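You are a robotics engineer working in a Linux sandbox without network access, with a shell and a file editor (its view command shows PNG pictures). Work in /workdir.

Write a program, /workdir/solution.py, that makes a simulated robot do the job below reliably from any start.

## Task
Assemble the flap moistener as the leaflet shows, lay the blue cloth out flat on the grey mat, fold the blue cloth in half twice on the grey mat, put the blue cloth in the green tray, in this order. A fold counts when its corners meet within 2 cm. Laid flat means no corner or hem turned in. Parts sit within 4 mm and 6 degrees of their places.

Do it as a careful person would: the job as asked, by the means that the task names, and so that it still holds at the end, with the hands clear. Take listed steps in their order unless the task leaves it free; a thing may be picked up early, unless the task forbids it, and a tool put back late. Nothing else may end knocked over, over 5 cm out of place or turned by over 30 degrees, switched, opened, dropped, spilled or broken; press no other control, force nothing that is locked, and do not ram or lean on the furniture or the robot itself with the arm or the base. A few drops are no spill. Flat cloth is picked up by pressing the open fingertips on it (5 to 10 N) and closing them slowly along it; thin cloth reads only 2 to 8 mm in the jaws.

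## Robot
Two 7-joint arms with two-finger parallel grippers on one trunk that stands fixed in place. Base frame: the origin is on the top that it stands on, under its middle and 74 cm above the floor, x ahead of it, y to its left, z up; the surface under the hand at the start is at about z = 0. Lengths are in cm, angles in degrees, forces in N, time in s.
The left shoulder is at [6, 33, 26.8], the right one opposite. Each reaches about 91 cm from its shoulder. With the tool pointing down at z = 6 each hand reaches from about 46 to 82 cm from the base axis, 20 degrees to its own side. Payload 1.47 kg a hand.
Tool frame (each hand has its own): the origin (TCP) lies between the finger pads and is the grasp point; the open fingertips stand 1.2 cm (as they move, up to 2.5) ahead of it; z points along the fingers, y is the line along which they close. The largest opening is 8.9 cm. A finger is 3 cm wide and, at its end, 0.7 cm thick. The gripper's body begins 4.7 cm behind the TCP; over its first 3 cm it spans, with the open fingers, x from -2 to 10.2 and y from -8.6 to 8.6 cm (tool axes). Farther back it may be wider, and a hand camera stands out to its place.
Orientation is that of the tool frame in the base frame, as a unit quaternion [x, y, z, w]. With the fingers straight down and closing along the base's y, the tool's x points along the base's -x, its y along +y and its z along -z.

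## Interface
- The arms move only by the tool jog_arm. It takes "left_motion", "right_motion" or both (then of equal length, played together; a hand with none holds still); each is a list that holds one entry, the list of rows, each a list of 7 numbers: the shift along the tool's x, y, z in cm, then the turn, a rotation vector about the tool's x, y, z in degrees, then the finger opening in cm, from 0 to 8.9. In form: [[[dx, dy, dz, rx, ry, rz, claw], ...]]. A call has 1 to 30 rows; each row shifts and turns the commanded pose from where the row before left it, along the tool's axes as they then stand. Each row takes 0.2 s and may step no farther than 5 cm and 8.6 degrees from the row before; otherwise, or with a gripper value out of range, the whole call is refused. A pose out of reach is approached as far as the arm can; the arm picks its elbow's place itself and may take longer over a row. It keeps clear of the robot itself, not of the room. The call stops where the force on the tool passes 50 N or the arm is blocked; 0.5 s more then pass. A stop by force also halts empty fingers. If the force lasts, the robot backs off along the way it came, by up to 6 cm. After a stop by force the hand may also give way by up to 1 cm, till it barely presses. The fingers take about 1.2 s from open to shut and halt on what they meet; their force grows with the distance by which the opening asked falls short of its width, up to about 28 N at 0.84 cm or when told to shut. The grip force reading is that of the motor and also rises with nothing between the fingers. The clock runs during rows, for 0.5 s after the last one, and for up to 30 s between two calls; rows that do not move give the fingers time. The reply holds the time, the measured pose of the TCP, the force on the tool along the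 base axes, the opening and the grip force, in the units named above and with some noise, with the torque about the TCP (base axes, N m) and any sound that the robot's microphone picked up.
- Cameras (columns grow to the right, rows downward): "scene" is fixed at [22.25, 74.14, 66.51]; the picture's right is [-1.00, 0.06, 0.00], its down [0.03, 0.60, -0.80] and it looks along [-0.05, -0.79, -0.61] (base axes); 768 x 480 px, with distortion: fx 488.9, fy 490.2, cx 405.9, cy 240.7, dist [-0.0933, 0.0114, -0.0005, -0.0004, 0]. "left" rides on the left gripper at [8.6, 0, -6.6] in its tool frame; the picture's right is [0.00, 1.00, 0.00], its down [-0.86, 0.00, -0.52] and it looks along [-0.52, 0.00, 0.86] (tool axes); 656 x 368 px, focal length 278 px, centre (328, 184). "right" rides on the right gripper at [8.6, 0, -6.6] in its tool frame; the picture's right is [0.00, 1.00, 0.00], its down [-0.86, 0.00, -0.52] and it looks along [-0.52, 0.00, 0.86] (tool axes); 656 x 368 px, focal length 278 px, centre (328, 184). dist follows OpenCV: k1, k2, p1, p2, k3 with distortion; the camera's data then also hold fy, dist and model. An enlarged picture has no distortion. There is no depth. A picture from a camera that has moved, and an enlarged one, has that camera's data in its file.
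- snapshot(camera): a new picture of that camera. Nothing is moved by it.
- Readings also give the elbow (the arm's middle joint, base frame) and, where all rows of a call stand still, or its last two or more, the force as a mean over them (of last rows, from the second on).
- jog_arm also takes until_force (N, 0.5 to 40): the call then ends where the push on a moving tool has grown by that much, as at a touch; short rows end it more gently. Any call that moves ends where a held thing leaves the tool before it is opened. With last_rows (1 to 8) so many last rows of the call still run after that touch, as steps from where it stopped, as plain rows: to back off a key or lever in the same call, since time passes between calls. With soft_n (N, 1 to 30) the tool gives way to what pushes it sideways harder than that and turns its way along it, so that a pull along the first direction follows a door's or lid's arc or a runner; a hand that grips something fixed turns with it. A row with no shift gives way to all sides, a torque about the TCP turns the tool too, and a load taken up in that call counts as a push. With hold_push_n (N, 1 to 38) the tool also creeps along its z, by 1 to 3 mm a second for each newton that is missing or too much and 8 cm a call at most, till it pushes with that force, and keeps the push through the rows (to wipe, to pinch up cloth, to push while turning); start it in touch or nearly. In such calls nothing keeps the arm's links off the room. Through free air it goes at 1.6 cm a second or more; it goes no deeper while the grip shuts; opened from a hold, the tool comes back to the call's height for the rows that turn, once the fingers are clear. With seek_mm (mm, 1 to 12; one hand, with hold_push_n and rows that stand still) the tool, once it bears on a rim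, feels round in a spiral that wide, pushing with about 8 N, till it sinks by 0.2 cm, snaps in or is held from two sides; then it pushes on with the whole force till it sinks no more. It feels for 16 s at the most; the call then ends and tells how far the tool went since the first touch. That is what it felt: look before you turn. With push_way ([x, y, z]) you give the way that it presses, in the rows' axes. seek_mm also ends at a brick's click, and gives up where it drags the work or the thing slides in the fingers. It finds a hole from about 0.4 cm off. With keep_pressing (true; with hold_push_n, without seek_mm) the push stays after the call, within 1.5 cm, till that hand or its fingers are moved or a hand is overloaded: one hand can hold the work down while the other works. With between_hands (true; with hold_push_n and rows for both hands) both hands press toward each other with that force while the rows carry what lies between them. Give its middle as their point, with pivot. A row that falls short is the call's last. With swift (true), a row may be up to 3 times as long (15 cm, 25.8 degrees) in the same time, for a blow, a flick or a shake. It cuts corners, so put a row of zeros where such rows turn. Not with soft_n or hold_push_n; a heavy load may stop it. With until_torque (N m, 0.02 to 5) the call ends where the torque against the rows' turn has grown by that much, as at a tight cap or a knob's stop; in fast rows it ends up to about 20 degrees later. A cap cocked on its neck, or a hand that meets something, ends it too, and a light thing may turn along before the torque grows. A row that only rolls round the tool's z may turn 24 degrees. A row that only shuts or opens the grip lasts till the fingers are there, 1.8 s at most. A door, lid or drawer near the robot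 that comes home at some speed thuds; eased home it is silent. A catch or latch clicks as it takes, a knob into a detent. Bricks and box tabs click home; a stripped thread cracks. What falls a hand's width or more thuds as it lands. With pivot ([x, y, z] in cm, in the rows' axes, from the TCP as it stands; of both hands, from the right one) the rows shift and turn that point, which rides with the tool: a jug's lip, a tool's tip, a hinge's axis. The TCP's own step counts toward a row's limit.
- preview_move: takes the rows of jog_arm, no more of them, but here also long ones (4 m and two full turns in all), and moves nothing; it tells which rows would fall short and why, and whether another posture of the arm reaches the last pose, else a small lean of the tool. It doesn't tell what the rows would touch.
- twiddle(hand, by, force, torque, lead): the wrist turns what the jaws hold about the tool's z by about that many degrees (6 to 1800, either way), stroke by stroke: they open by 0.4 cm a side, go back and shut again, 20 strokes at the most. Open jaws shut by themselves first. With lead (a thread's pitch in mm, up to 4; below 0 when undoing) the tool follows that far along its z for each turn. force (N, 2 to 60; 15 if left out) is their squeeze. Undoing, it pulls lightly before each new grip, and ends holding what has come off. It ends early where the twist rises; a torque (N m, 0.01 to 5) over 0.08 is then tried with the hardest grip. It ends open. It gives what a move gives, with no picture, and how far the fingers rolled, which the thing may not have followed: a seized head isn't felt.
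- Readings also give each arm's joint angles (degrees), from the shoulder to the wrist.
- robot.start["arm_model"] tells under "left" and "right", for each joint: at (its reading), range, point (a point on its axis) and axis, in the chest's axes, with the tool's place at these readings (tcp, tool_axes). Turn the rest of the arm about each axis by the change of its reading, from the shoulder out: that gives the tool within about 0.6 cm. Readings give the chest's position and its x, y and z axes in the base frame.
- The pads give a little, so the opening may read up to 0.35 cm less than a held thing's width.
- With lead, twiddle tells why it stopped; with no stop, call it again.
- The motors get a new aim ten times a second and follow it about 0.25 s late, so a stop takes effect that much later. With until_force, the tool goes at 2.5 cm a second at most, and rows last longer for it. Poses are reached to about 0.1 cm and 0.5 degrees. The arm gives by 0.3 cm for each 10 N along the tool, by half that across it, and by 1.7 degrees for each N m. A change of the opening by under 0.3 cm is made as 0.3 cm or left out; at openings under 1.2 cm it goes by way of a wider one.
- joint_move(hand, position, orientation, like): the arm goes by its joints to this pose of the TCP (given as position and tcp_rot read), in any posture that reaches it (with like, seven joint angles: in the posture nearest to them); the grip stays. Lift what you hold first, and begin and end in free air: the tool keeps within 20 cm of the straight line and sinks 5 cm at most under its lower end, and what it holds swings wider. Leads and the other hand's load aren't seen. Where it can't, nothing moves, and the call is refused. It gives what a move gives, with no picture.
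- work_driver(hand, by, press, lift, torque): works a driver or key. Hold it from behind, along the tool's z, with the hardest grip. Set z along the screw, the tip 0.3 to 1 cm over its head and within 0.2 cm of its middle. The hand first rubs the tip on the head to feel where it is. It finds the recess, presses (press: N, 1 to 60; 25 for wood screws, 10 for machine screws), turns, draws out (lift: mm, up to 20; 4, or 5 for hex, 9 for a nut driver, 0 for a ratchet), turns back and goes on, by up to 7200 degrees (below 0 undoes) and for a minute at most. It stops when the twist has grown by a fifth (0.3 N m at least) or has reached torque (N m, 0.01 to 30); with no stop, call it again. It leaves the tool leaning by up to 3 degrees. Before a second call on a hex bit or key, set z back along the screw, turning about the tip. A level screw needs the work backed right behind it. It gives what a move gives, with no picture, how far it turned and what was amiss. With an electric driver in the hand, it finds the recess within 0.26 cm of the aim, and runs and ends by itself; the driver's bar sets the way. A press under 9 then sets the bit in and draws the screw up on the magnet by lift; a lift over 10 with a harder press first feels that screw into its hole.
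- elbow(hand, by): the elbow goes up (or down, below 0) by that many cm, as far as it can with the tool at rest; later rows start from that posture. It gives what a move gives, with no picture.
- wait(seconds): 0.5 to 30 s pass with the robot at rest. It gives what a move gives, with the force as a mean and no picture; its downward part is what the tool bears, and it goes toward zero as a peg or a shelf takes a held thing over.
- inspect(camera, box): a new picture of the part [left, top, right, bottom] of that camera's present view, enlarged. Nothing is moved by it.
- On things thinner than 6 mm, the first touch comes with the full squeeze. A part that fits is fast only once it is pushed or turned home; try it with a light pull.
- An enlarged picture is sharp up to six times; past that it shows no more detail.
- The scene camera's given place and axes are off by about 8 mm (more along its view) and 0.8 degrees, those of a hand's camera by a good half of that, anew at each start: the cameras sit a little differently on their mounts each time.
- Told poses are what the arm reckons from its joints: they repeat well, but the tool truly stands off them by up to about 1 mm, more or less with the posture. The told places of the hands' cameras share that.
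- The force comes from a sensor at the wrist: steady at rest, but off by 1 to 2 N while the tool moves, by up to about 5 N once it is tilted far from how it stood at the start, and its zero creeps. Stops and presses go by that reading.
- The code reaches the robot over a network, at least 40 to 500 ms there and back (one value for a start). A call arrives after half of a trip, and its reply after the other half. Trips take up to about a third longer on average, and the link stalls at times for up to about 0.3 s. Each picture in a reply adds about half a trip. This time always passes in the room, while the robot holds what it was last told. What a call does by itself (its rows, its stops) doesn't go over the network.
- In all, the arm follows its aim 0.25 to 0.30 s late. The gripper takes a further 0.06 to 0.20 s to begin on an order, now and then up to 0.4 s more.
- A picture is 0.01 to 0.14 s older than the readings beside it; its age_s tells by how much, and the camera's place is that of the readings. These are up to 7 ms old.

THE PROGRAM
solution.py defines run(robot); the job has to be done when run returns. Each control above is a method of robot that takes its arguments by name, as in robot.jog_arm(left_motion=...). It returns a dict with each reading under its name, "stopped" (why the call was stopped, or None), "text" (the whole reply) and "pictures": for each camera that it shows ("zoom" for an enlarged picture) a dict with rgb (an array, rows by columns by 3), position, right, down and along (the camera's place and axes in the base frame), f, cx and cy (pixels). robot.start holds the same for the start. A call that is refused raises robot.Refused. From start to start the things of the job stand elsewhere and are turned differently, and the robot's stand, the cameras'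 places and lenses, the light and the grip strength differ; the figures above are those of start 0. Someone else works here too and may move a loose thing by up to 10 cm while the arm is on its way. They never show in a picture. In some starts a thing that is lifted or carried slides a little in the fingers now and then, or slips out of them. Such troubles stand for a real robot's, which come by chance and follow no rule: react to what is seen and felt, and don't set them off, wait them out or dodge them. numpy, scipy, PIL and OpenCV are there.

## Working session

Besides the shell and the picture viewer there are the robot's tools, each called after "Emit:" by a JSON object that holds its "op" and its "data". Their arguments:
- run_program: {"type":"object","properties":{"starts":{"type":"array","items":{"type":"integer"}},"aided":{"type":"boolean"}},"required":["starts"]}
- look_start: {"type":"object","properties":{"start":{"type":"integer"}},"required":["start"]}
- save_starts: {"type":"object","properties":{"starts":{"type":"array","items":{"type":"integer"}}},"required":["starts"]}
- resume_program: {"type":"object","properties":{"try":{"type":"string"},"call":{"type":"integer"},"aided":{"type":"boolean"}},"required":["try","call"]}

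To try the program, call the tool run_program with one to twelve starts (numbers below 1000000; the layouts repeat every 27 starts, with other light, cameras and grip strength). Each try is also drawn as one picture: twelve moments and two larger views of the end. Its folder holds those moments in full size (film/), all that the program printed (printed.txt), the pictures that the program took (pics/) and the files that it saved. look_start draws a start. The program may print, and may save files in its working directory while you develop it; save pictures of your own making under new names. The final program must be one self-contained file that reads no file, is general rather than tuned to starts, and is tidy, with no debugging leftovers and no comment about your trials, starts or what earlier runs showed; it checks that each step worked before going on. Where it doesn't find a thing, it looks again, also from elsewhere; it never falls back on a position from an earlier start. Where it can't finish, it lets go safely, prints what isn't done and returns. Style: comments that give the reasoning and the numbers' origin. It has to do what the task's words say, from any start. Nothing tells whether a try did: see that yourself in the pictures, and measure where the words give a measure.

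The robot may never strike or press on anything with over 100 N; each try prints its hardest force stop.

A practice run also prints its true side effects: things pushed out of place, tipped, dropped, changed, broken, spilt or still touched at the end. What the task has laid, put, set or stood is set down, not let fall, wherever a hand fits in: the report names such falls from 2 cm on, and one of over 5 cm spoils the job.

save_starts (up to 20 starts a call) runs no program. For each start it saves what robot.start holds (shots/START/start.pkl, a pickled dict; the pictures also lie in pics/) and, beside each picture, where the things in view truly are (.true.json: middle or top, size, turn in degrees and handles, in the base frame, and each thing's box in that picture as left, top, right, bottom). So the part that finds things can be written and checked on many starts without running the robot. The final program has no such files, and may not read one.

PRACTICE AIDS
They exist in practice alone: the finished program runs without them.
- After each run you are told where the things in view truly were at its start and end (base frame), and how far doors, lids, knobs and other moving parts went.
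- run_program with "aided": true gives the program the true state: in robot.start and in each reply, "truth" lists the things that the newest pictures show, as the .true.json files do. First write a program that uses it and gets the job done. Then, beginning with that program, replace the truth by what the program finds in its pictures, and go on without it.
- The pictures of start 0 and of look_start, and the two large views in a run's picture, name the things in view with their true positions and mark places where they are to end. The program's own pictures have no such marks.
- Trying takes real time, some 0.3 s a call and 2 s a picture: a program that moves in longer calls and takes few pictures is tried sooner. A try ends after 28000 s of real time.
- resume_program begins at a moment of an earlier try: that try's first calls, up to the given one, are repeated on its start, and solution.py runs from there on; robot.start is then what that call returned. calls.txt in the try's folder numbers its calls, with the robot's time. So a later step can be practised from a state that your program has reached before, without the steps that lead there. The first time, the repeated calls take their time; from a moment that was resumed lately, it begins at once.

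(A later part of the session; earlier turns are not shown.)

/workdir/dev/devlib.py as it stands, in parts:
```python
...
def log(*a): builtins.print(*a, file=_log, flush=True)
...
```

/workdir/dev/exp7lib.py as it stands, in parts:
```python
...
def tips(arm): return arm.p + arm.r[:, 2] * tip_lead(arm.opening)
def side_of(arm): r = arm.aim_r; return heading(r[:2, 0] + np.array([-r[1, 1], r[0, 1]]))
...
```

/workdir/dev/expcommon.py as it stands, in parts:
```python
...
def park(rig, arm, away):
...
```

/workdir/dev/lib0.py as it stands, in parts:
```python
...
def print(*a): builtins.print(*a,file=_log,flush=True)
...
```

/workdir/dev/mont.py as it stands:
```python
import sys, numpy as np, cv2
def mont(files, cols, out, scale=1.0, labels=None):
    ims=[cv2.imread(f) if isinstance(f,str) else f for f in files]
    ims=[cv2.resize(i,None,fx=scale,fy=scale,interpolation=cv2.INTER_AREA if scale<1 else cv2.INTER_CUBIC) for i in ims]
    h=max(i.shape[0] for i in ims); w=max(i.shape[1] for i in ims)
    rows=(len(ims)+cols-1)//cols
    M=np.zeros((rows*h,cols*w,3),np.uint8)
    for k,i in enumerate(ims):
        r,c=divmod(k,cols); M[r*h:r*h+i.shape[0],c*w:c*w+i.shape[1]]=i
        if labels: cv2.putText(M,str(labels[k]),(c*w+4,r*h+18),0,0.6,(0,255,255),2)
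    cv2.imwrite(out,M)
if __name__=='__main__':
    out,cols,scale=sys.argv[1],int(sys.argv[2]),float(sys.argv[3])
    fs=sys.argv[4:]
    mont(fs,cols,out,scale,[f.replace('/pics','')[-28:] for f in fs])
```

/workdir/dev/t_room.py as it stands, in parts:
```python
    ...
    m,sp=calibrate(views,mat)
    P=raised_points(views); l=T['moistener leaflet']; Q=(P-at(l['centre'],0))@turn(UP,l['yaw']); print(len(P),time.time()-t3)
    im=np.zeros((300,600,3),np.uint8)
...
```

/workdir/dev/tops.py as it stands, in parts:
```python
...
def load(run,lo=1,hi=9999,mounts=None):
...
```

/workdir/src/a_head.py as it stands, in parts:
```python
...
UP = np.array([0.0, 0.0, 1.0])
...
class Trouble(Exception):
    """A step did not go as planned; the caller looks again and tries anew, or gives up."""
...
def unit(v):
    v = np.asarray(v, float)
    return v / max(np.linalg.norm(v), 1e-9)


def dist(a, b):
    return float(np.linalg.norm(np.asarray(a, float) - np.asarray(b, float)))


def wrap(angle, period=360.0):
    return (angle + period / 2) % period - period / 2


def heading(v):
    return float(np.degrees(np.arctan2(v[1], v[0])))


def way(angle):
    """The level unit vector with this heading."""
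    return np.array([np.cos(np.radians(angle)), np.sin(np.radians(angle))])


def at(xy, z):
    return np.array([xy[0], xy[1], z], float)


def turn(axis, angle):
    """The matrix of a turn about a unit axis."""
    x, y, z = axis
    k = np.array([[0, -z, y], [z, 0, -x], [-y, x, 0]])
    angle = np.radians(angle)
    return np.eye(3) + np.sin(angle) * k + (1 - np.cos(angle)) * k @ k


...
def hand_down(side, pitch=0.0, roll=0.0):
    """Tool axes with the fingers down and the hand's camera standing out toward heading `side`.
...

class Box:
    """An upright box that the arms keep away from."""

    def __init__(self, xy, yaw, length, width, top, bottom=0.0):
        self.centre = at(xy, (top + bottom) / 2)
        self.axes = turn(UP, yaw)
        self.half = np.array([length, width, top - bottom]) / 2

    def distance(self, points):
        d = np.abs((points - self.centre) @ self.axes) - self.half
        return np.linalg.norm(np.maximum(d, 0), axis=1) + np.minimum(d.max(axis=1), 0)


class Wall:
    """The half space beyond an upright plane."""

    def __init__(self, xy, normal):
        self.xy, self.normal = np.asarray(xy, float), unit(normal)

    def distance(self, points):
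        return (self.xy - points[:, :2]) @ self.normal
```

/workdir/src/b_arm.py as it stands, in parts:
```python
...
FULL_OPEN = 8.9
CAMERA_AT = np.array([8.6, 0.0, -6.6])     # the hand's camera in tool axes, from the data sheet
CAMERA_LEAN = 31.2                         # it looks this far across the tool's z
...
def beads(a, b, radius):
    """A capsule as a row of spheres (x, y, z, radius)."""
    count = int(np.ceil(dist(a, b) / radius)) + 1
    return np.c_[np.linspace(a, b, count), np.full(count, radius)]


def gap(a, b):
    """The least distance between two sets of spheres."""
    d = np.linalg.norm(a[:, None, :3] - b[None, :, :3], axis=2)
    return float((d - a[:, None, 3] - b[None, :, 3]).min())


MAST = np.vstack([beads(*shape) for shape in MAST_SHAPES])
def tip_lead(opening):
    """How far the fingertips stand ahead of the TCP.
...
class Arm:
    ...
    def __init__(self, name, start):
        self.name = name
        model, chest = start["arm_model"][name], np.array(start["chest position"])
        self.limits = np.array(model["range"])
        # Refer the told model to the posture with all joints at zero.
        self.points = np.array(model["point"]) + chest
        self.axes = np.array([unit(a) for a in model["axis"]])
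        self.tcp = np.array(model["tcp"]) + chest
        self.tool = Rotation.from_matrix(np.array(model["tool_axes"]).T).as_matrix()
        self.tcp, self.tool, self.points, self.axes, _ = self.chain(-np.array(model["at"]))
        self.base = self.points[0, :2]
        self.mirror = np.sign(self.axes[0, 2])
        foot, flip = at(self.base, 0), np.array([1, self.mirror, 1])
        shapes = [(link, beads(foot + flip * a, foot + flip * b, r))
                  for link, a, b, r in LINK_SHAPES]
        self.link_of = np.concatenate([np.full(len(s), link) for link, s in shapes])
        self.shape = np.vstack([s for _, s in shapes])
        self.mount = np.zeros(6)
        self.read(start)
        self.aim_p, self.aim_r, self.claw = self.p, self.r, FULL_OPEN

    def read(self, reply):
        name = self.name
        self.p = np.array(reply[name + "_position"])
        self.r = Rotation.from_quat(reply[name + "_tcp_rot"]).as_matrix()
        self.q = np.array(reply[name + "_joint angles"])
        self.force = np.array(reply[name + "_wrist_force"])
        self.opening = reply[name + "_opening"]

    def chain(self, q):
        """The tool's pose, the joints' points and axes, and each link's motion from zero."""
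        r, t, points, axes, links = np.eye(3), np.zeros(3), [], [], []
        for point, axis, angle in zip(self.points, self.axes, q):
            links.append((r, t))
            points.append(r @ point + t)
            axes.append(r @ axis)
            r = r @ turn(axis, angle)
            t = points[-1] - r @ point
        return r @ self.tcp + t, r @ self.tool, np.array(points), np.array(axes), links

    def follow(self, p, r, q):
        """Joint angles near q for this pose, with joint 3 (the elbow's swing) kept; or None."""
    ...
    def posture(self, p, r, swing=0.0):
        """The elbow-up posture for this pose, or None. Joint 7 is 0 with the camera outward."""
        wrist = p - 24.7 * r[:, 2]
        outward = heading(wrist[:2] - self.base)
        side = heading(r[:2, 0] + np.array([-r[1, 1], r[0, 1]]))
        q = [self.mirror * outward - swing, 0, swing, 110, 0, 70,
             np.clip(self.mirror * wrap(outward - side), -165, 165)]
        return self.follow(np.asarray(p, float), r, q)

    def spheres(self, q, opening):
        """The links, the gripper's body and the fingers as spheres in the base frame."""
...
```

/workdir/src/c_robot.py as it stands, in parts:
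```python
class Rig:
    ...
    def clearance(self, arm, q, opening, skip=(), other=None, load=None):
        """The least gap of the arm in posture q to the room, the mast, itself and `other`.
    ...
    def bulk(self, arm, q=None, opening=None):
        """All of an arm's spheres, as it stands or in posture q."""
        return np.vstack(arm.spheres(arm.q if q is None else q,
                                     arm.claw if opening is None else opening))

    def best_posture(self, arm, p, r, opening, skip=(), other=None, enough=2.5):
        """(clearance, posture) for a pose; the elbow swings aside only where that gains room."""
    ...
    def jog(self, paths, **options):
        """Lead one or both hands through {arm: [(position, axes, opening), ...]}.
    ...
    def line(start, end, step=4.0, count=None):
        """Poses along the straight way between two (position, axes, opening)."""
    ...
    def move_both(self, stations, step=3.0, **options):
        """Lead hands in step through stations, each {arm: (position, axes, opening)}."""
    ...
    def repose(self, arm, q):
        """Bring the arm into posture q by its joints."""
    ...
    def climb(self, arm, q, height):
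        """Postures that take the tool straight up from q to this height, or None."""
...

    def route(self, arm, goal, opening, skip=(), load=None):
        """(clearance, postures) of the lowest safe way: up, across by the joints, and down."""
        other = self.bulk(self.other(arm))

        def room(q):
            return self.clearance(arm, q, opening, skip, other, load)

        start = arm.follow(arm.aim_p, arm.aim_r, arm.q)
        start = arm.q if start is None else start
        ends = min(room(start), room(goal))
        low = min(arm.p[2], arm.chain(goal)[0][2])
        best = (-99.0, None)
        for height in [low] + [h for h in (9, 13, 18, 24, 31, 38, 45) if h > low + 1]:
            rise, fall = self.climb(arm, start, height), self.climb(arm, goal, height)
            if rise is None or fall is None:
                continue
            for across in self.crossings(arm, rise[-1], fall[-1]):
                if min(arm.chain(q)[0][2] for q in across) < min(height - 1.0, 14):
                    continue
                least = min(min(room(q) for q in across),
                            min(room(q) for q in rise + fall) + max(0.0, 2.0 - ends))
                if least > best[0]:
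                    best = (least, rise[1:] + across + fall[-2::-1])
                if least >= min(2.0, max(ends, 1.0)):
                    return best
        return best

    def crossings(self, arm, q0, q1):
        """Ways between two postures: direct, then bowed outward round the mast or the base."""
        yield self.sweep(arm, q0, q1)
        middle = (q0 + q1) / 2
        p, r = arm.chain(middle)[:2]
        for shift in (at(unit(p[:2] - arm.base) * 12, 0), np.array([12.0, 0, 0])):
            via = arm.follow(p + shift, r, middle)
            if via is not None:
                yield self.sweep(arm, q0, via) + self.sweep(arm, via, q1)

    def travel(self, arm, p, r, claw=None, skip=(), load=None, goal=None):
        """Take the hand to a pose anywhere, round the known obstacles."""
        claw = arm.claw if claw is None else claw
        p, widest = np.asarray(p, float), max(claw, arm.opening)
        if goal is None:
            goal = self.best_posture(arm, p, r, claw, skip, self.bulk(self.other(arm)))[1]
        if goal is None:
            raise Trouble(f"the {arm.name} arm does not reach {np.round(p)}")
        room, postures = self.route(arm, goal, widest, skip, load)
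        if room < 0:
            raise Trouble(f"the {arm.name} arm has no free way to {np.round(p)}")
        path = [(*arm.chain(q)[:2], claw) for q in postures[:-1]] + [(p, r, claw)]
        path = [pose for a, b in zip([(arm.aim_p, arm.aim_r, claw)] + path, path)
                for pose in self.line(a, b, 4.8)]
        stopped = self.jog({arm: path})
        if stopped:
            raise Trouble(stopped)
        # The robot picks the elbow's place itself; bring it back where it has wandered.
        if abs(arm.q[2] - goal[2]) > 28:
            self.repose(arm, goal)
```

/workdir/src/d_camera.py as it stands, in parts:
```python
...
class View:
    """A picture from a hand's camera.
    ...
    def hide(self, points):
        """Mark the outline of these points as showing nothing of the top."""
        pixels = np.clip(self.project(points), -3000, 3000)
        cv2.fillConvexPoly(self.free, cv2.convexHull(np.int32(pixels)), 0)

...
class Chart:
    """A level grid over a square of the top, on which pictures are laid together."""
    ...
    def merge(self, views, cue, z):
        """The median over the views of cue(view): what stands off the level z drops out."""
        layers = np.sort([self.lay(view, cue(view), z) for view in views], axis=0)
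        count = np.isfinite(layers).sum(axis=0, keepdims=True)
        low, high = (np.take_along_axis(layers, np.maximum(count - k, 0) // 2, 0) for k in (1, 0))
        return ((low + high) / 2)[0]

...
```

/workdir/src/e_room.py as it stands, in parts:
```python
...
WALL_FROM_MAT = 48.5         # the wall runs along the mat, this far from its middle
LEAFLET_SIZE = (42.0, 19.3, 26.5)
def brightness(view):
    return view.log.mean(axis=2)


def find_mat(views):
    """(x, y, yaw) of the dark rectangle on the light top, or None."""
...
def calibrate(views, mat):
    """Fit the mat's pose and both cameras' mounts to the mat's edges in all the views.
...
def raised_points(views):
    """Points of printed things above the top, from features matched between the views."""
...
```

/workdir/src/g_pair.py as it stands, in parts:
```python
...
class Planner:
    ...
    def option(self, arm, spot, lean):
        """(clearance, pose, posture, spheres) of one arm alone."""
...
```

View /workdir/view/a.png

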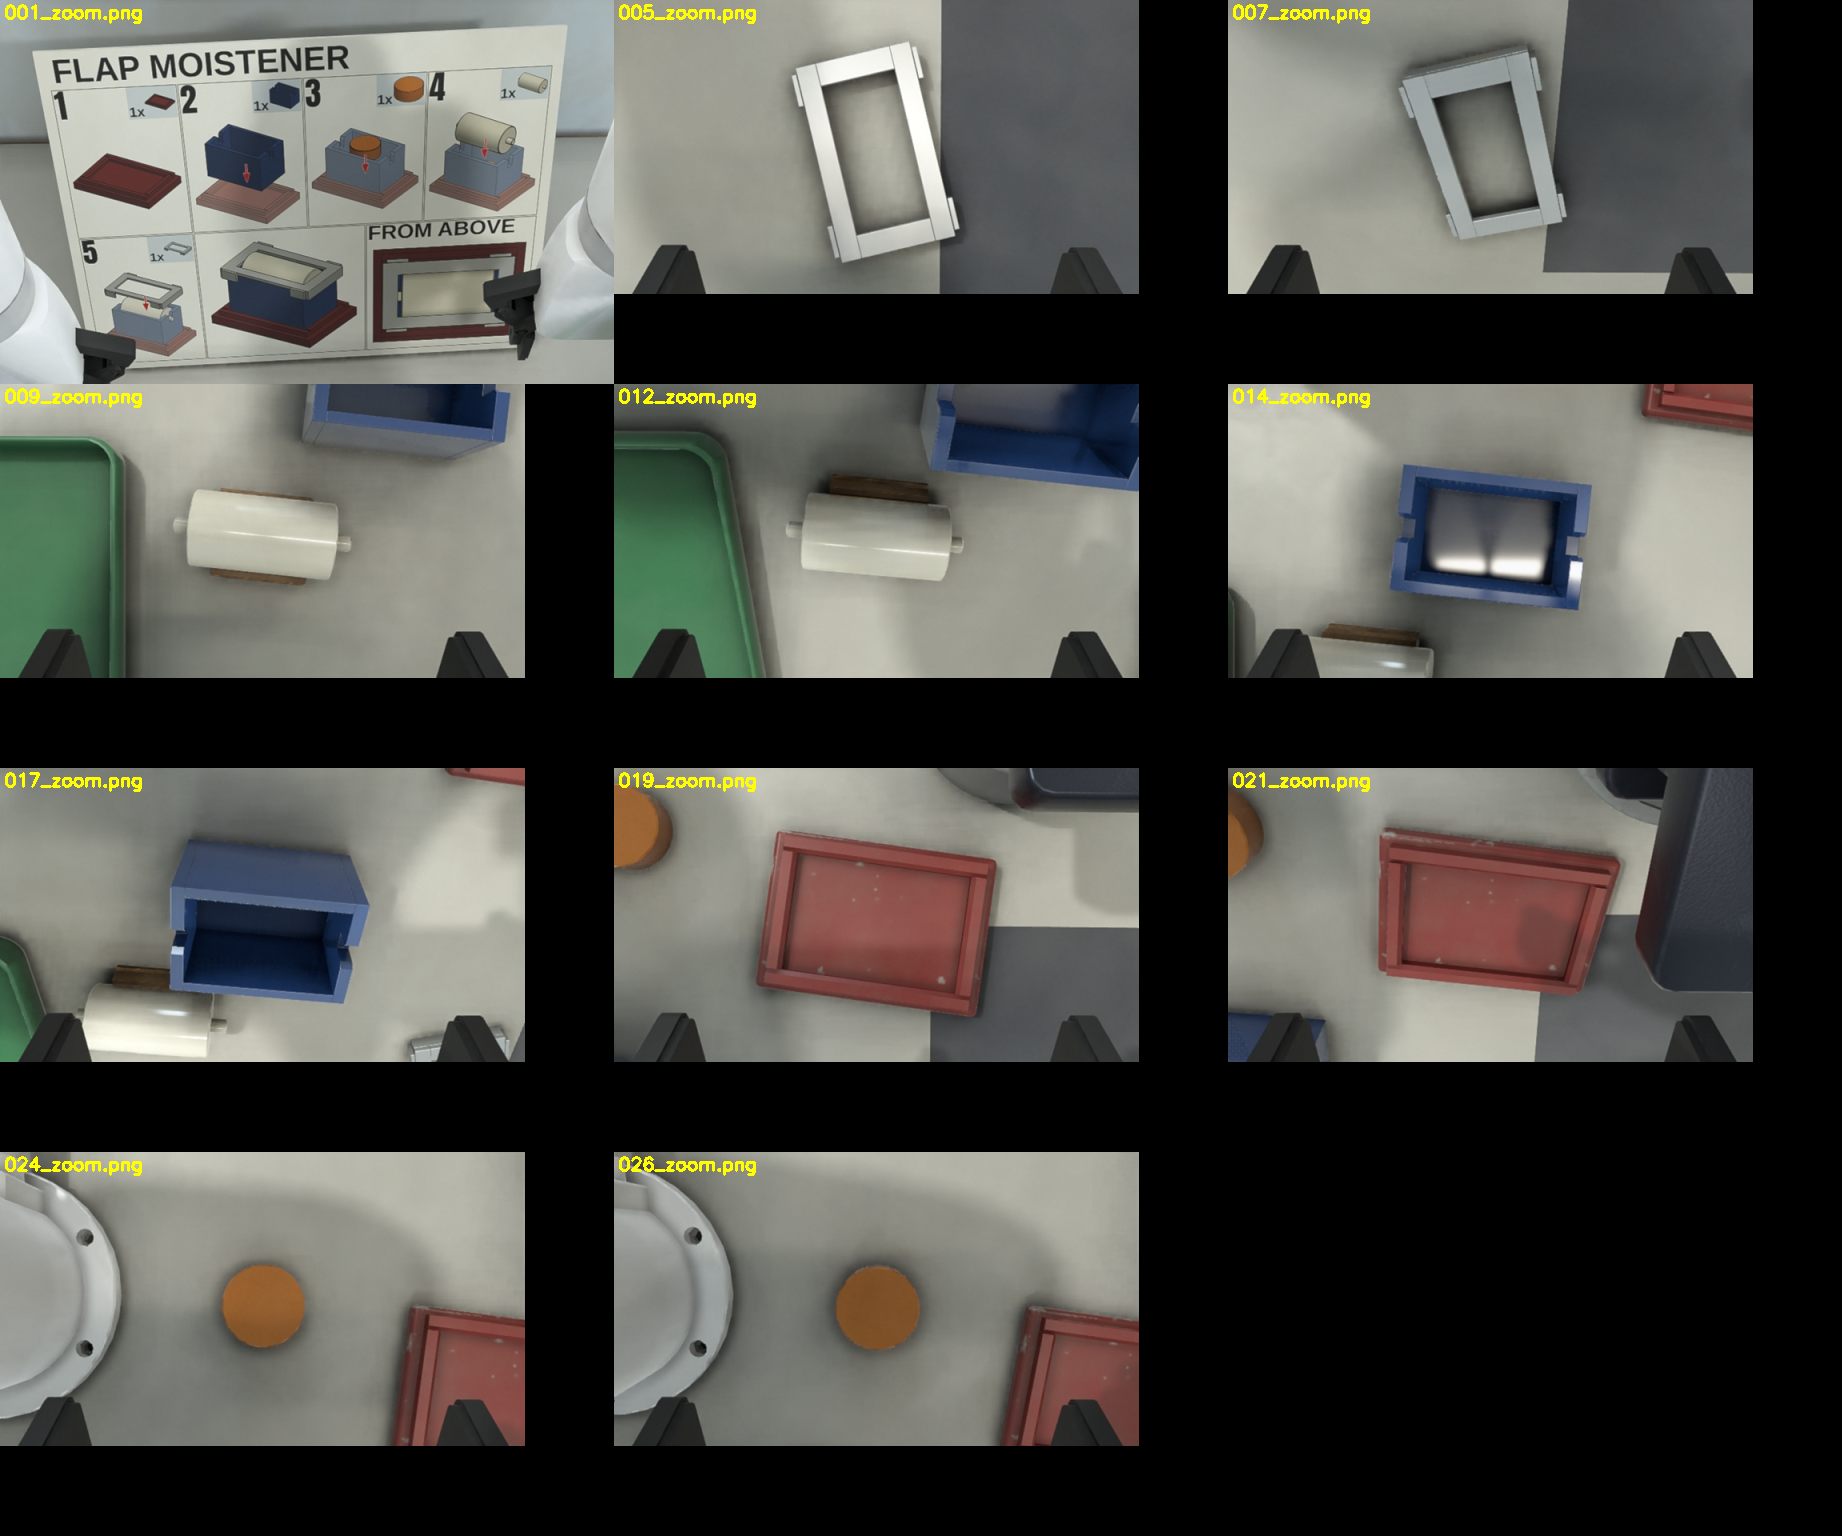

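```bash
cd /workdir; python3 - <<'E'
s=open('src/a_head.py').read()
s=s[:s.index('class Wall:')]+'''class Wall:
    """The half space beyond an upright plane."""

    def __init__(self, xy, normal):
        self.xy, self.normal = np.asarray(xy, float), unit(normal)

    def distance(self, points):
        return (self.xy - points[:, :2]) @ self.normal


class Board(Box):
    """A box whose front (its own -y side) leans back from the foot: the leaflet on its stand."""

    LEAN = 29.6      # measured on the leaflet's print

    def distance(self, points):
        local = (points - self.centre) @ self.axes + self.half
        front = local[:, 2] * np.sin(np.radians(self.LEAN)) - local[:, 1] * np.cos(
            np.radians(self.LEAN))
        return np.maximum(super().distance(points), front)


'''
s=s.replace('''        return np.linalg.norm(np.maximum(d, 0), axis=1) + np.minimum(d.max(axis=1), 0)
''','''        return np.linalg.norm(np.maximum(d, 0), axis=1) + np.minimum(d.max(axis=1), 0)

    def corners(self):
        signs = np.array(list(itertools.product((-1, 1), repeat=3)))
        return self.centre + (signs * self.half) @ self.axes.T
''')
open('src/a_head.py','w').write(s)

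s=open('src/b_arm.py').read()
s=s.replace('''        self.mount = np.zeros(6)
''','''        self.mount = np.zeros(6)
        self.busy = False
''')
s=s.replace('''    def chain(self, q):''','''    def tips(self):
        return self.p + self.r[:, 2] * tip_lead(self.opening)

    def chain(self, q):''')
s=s.replace('''        side = heading(r[:2, 0] + np.array([-r[1, 1], r[0, 1]]))
''','').replace("wrap(outward - side)","wrap(outward - side_of(r))")
open('src/b_arm.py','w').write(s)
s=open('src/a_head.py').read()
s=s.replace('''class Box:''','''def side_of(r):
    """The heading toward which the camera of a hand with these axes stands out."""
    return heading(r[:2, 0] + np.array([-r[1, 1], r[0, 1]]))


class Box:''')
open('src/a_head.py','w').write(s)

s=open('src/c_robot.py').read()
a=s.index('    def route(self'); b=s.index('    def crossings'); c=s.index('    def travel(')
s=s[:a]+'''    def route(self, arm, goal, opening, other, skip=(), load=None):
        """Postures of the lowest safe way, up, across by the joints and down; or None."""
        def room(q):
            return self.clearance(arm, q, opening, skip, other, load)

        start = arm.follow(arm.aim_p, arm.aim_r, arm.q)
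        start = arm.q if start is None else start
        # Close to its ends the way may be as tight as they are.
        at_start, at_goal = min(room(start) - 0.5, 2.0), min(room(goal) - 0.5, 2.0)
        low = min(arm.p[2], arm.chain(goal)[0][2])
        best = (-1.5, None)
        for height in [low] + [h for h in (9, 13, 18, 24, 31, 38, 45) if h > low + 1]:
            rise, fall = self.climb(arm, start, height), self.climb(arm, goal, height)
            if rise is None or fall is None:
                continue
            upright = min(min(map(room, rise)) - at_start, min(map(room, fall)) - at_goal)
            for across in self.crossings(arm, rise[-1], fall[-1]):
                if min(arm.chain(q)[0][2] for q in across) < min(height - 1.0, 14):
                    continue
                spare = min(upright, min(map(room, across)) - max(min(at_start, at_goal), 1.0))
                if spare > best[0]:
                    best = (spare, rise[1:] + across + fall[-2::-1])
                if spare >= 0:
                    return best[1]
        return best[1]

'''+s[b:c]+'''    def fixed_bulk(self, arm):
        """The spheres of an arm that others must go round: an idle arm makes way but its base."""
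        return self.bulk(arm) if arm.busy else arm.shape[arm.link_of <= 1]

    def make_way(self, arm, spheres):
        """Swing an idle arm aside, unless it is well clear of these spheres already."""
        def moving(q):
            return self.bulk(arm, q)[np.count_nonzero(arm.link_of <= 2):]

        if arm.busy or gap(moving(arm.q), spheres) > 4:
            return
        other, parks = self.bulk(self.other(arm)), []
        for bearing, radius in itertools.product(range(-135, 136, 15), (30, 40)):
            pose = at(arm.base + radius * way(bearing), 36), hand_down(bearing)
            q = arm.posture(*pose)
            if self.clearance(arm, q, FULL_OPEN, (), other) > 3:
                aside = min(gap(moving(q), spheres), 12)
                parks.append((aside - np.abs(q - arm.q)[:4].max() / 25, q, pose))
        for _, q, pose in sorted(parks, key=lambda park: -park[0])[:6]:
            postures = self.route(arm, q, arm.opening, other)
            if postures is not None:
                return self.drive(arm, postures, (*pose, arm.claw))
        raise Trouble(f"the {arm.name} arm cannot make way")

    def travel(self, arm, p, r, claw=None, skip=(), load=None, also_clear=None):
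        """Take the hand to a pose anywhere, round the known obstacles and the other arm."""
        claw = arm.claw if claw is None else claw
        p, widest, other = np.asarray(p, float), max(claw, arm.opening), self.other(arm)
        goal = self.best_posture(arm, p, r, claw, skip, self.fixed_bulk(other))[1]
        postures = None if goal is None else self.route(
            arm, goal, widest, self.fixed_bulk(other), skip, load)
        if postures is not None and not other.busy:
            swept = [self.bulk(arm, q, widest) for q in postures[::-2]]
            self.make_way(other, np.vstack(swept + ([] if also_clear is None else [also_clear])))
            postures = self.route(arm, goal, widest, self.bulk(other), skip, load)
        if postures is None:
            raise Trouble(f"the {arm.name} arm has no free way to {np.round(p)}")
        self.drive(arm, postures, (p, r, claw))

    def drive(self, arm, postures, end):
        path = [(*arm.chain(q)[:2], end[2]) for q in postures[:-1]] + [end]
        path = [pose for a, b in zip([(arm.aim_p, arm.aim_r, end[2])] + path, path)
                for pose in self.line(a, b, 4.8)]
        stopped = self.jog({arm: path})
        if stopped:
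            raise Trouble(stopped)
        # The robot picks the elbow's place itself; bring it back where it has wandered.
        if abs(arm.q[2] - postures[-1][2]) > 28 and arm.p[2] > 8:
            self.repose(arm, postures[-1])

    # ---- looking ----

    def look(self, arm, box=None):
        """A view from this hand's camera, enlarged if a box of pixels is given."""
        if box is None:
            picture = self.robot.snapshot(camera=arm.name)["pictures"][arm.name]
        else:
            picture = self.robot.inspect(camera=arm.name, box=box)["pictures"]["zoom"]
        own = arm.spheres(arm.q, arm.opening)[0][arm.link_of <= 4]
        return View(picture, arm, np.vstack([MAST, own, self.bulk(self.other(arm))]))

    def look_down(self, points, distance, arms=None, not_from=None):
        """Take an idle hand to where its camera shows these points well, and return its view."""
        middle, options = np.mean(points, axis=0), []
        for arm in arms or [arm for arm in self.arms.values() if not arm.busy]:
            other = self.fixed_bulk(self.other(arm))
            for side, tilt in itertools.product(range(0, 360, 30), (5, 18, 31)):
                r = hand_down(side, CAMERA_LEAN - tilt)
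                eye = middle + distance * (r @ turn((0, 1, 0), -CAMERA_LEAN))[:, 2] * -1
                p = eye - r @ CAMERA_AT
                q = arm.posture(p, r)
                room = self.clearance(arm, q, FULL_OPEN, (), other)
                if room < 1.5 or (not_from is not None and dist(eye, not_from) < distance / 4):
                    continue
                sight = np.vstack([beads(eye + (x - eye) * 0.3, x + UP * 2, 1.5) for x in points])
                robot = np.vstack([MAST, other, self.bulk(arm, q)[:np.sum(arm.link_of <= 4)]])
                score = (min(room, 3) + min(gap(sight, robot), 0) - tilt / 20
                         - np.abs(q - arm.q).max() / 80 - max(abs(q[6]) - 110, 0) / 30)
                options.append((score, arm, p, r, sight))
        for _, arm, p, r, sight in sorted(options, key=lambda option: -option[0])[:4]:
            try:
                self.travel(arm, p, r, FULL_OPEN, also_clear=sight)
                return self.look(arm)
            except Trouble:
                continue
        raise Trouble(f"no hand gets a view of {np.round(middle)}")


'''
open('src/c_robot.py','w').write(s)
E
cat >> src/e_room.py <<'E'
def find_leaflet(views):
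    """The leaflet as an obstacle, from the leaning plane on which its print lies; or None."""
    points = raised_points(views)
    points, best = points[points[:, 2] > 5], (20, None, None)
    for yaw in range(360):
        foot = points[:, :2] @ way(yaw + 90) - points[:, 2] * np.tan(np.radians(Board.LEAN))
        near = np.abs(foot[:, None] - foot[None, ::4]) < 0.5
        on = near[:, np.argmax(near.sum(axis=0))] if near.size else []
        if np.sum(on) > best[0]:
            best = (np.sum(on), yaw, (points[on, :2] @ way(yaw), np.median(foot[on])))
    if best[1] is None:
        return None
    (along, foot), (length, depth, height) = best[2], LEAFLET_SIZE
    # Whatever was not seen of its length may lie at either end.
    first, last = np.percentile(along, [1, 99])
    length += max(length - (last - first), 0)
    centre = way(best[1]) * (first + last) / 2 + way(best[1] + 90) * (foot + depth / 2)
    return Board(centre, best[1], length, depth, height)


def hide_leaflet(view, leaflet):
    """Blank the leaflet in a view: its drawings have the colours of the things themselves."""
    corners = leaflet.corners()
    corners[1::4] += leaflet.axes[:, 1] * LEAFLET_SIZE[2] * np.tan(np.radians(Board.LEAN))
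    corners[3::4] = corners[1::4]
    eye, axes = view.pose()
    edges = np.vstack([np.linspace(a, b, 20) for a, b in itertools.combinations(corners, 2)])
    ahead = edges[(edges - eye) @ axes[:, 2] > 5]
    if len(ahead) > 2:
        view.hide(ahead)


def patch(views, cue, level, z, least_area):
    """The box round the largest patch of the top where a cue passes a level, or None."""
    chart = Chart((28, 0), 72, 0.5)
    mask = np.nan_to_num(chart.merge(views, cue, z)) > level
    labels, count = ndimage.label(ndimage.binary_opening(mask, iterations=2))
    sizes = np.bincount(labels.ravel())[1:] * chart.step ** 2
    if count == 0 or sizes.max() < least_area:
        return None
    xy, size, yaw = cv2.minAreaRect(np.float32(chart.xy[labels == np.argmax(sizes) + 1]))
    return Box(xy, yaw, size[0] + 1, size[1] + 1, 2 * z)


def tint(view, red, green, blue):
    """A mix of the colours' logarithms, less that of the light top, whose tint is the light's."""
    mix = view.log @ np.float32([red, green, blue])
    light = brightness(view)
    plain = (light > np.percentile(light, 50)) & (np.ptp(view.log, axis=2) < 0.25)
    return mix - (np.median(mix[plain]) if plain.any() else 0.0)


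def yellowness(view):
    return np.minimum(tint(view, 0, 1, -1), 1.2 - 2 * tint(view, 1, -1, 0))


def greenness(view):
    return np.minimum(tint(view, -1, 1, 0), tint(view, 0, 1, -1))


def survey_pose(arm, pitch, spin):
    """A pose high over the top and in front of the mast, where nothing can stand."""
    r = hand_down(-15, pitch) @ turn(UP, -spin)
    p = np.array([30.0, 16.0, 66.0]) + 24.7 * r[:, 2]
    mirror = np.diag([1, -arm.mirror, 1])
    return mirror @ p, mirror @ r @ mirror, FULL_OPEN


def survey(rig):
    """Look all round, calibrate the cameras and note the room. Returns the mat and the views."""
    arms, views = list(rig.arms.values()), []
    rig.move_both([{arm: (at(arm.p, max(arm.p[2], 37)), arm.r, FULL_OPEN) for arm in arms}], 4.5)
    homes = {arm: arm.posture(*survey_pose(arm, 12, 0)[:2]) for arm in arms}
    for arm in sorted(arms, key=lambda a: -gap(rig.bulk(a, homes[a]), rig.bulk(rig.other(a)))):
        rig.repose(arm, homes[arm])
    for turns in (((12, 0), (12, 80), (30, 60), (42, 0), (30, -60), (12, -80)),
                  ((0, -40), (25, -100), (25, 0), (0, 40), (25, 110))):
        for pitch, spin in turns:
            rig.move_both([{arm: survey_pose(arm, pitch, spin) for arm in arms}], 4.5)
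            views += [rig.look(arm) for arm in arms]
        mat = find_mat(views)
        if mat is not None:
            mat, doubt = calibrate(views, mat)
            leaflet = find_leaflet(views)
            if leaflet is not None and max(doubt.values()) < 0.25:
                break
    else:
        raise Trouble("the mat or the leaflet is not to be seen")
    back = way(mat[2] + 90) * np.sign(way(mat[2] + 90) @ leaflet.axes[:2, 1])
    rig.obstacles.update(leaflet=leaflet, wall=Wall(mat[:2] + back * WALL_FROM_MAT, back))
    for view in views:
        hide_leaflet(view, leaflet)
    shirts = patch(views, yellowness, 0.5, 3.5, 80)
    if shirts is not None:
        rig.obstacles["shirts"] = shirts
    return mat, views


E
python3 - <<'E'
s=open('/workdir/src/c_robot.py').read()
s=s.replace('''        return View(picture, arm, np.vstack([MAST, own, self.bulk(self.other(arm))]))
''','''        view = View(picture, arm, np.vstack([MAST, own, self.bulk(self.other(arm))]))
        if "leaflet" in self.obstacles:
            hide_leaflet(view, self.obstacles["leaflet"])
        return view
''').replace("eye = middle + distance * (r @ turn((0, 1, 0), -CAMERA_LEAN))[:, 2] * -1","eye = middle - distance * (r @ turn((0, 1, 0), -CAMERA_LEAN))[:, 2]")
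open('/workdir/src/c_robot.py','w').write(s)
E
cat > dev/t_room2.py <<'E'
from tops import *
import time
np.set_printoptions(precision=1,suppress=True,linewidth=200)
ims=[]
def box(b): return None if b is None else (b.centre[:2],round(heading(b.axes[:,0])),b.half*2)
for run in sys.argv[1:]:
    rig,views,T=load(run,1,21); m,sp=calibrate(views,find_mat(views)); t=time.time(); l=find_leaflet(views); print(run,box(l),T['moistener leaflet']['centre'],T['moistener leaflet']['yaw'],'%.1f'%(time.time()-t))
    for v in views: hide_leaflet(v,l)
    print('  shirts',box(patch(views,yellowness,0.5,3.5,80)),[(x['centre'],x.get('size')) for k,x in T.items() if k.startswith('folded')],'\n  tray',box(patch(views,greenness,0.12,1.1,200)),T['green tray']['centre'],T['green tray']['yaw'])
    ch=Chart((28,0),62,0.4); im=np.dstack([ch.merge(views,lambda v:v.log[...,c],1.0) for c in (2,1,0)]); ims.append(np.uint8(np.clip(np.exp(np.nan_to_num(im))-12,0,255))[::-1])
mont(ims,4,'/workdir/view/a.png')
E
cd dev; python3 t_room2.py ../runs/014*
```

```text
../runs/014_start20 (array([ 59.3, -14.6]), -93, array([46.5, 19.3, 26.5])) [59.5, -15.5, 13.3] -93.0 1.1
  shirts (array([29.5, 59.8]), 0, array([21. , 23.5,  7. ])) [] 
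  tray (array([ 31.8, -38.5]), 90, array([23. , 22.5,  2.2])) [31.8, -38.0, 1.1] -89.0
../runs/014_start6 (array([25.7, 57.3]), 39, array([60.3, 19.3, 26.5])) [26.9, 58.4, 13.3] 39.0 0.8
  shirts (array([-10.5, -17.8]), 45, array([21.2, 21.2,  7. ])) [] 
  tray (array([58.6, 52.7]), 39, array([23.3, 23.1,  2.2])) [58.7, 52.0, 1.1] 39.0
../runs/014_start8 (array([ 61.8, -12.7]), -47, array([46.9, 19.3, 26.5])) [63.4, -13.7, 13.3] -47.0 0.7
  shirts (array([-11.4,  16.9]), 45, array([22.9, 21.9,  7. ])) [] 
  tray (array([ 60.3, -51.4]), 51, array([22.9, 23.6,  2.2])) [60.3, -50.9, 1.1] -39.0
../runs/014_start9 (array([ 55.9, -18.9]), -96, array([46.7, 19.3, 26.5])) [56.2, -19.9, 13.3] -95.0 0.6
  shirts (array([24.8, 50. ]), 0, array([21.5, 23. ,  7. ])) [] 
  tray (array([ 28.1, -48.2]), 6, array([22.9, 24.1,  2.2])) [28.3, -47.8, 1.1] -84.0
```

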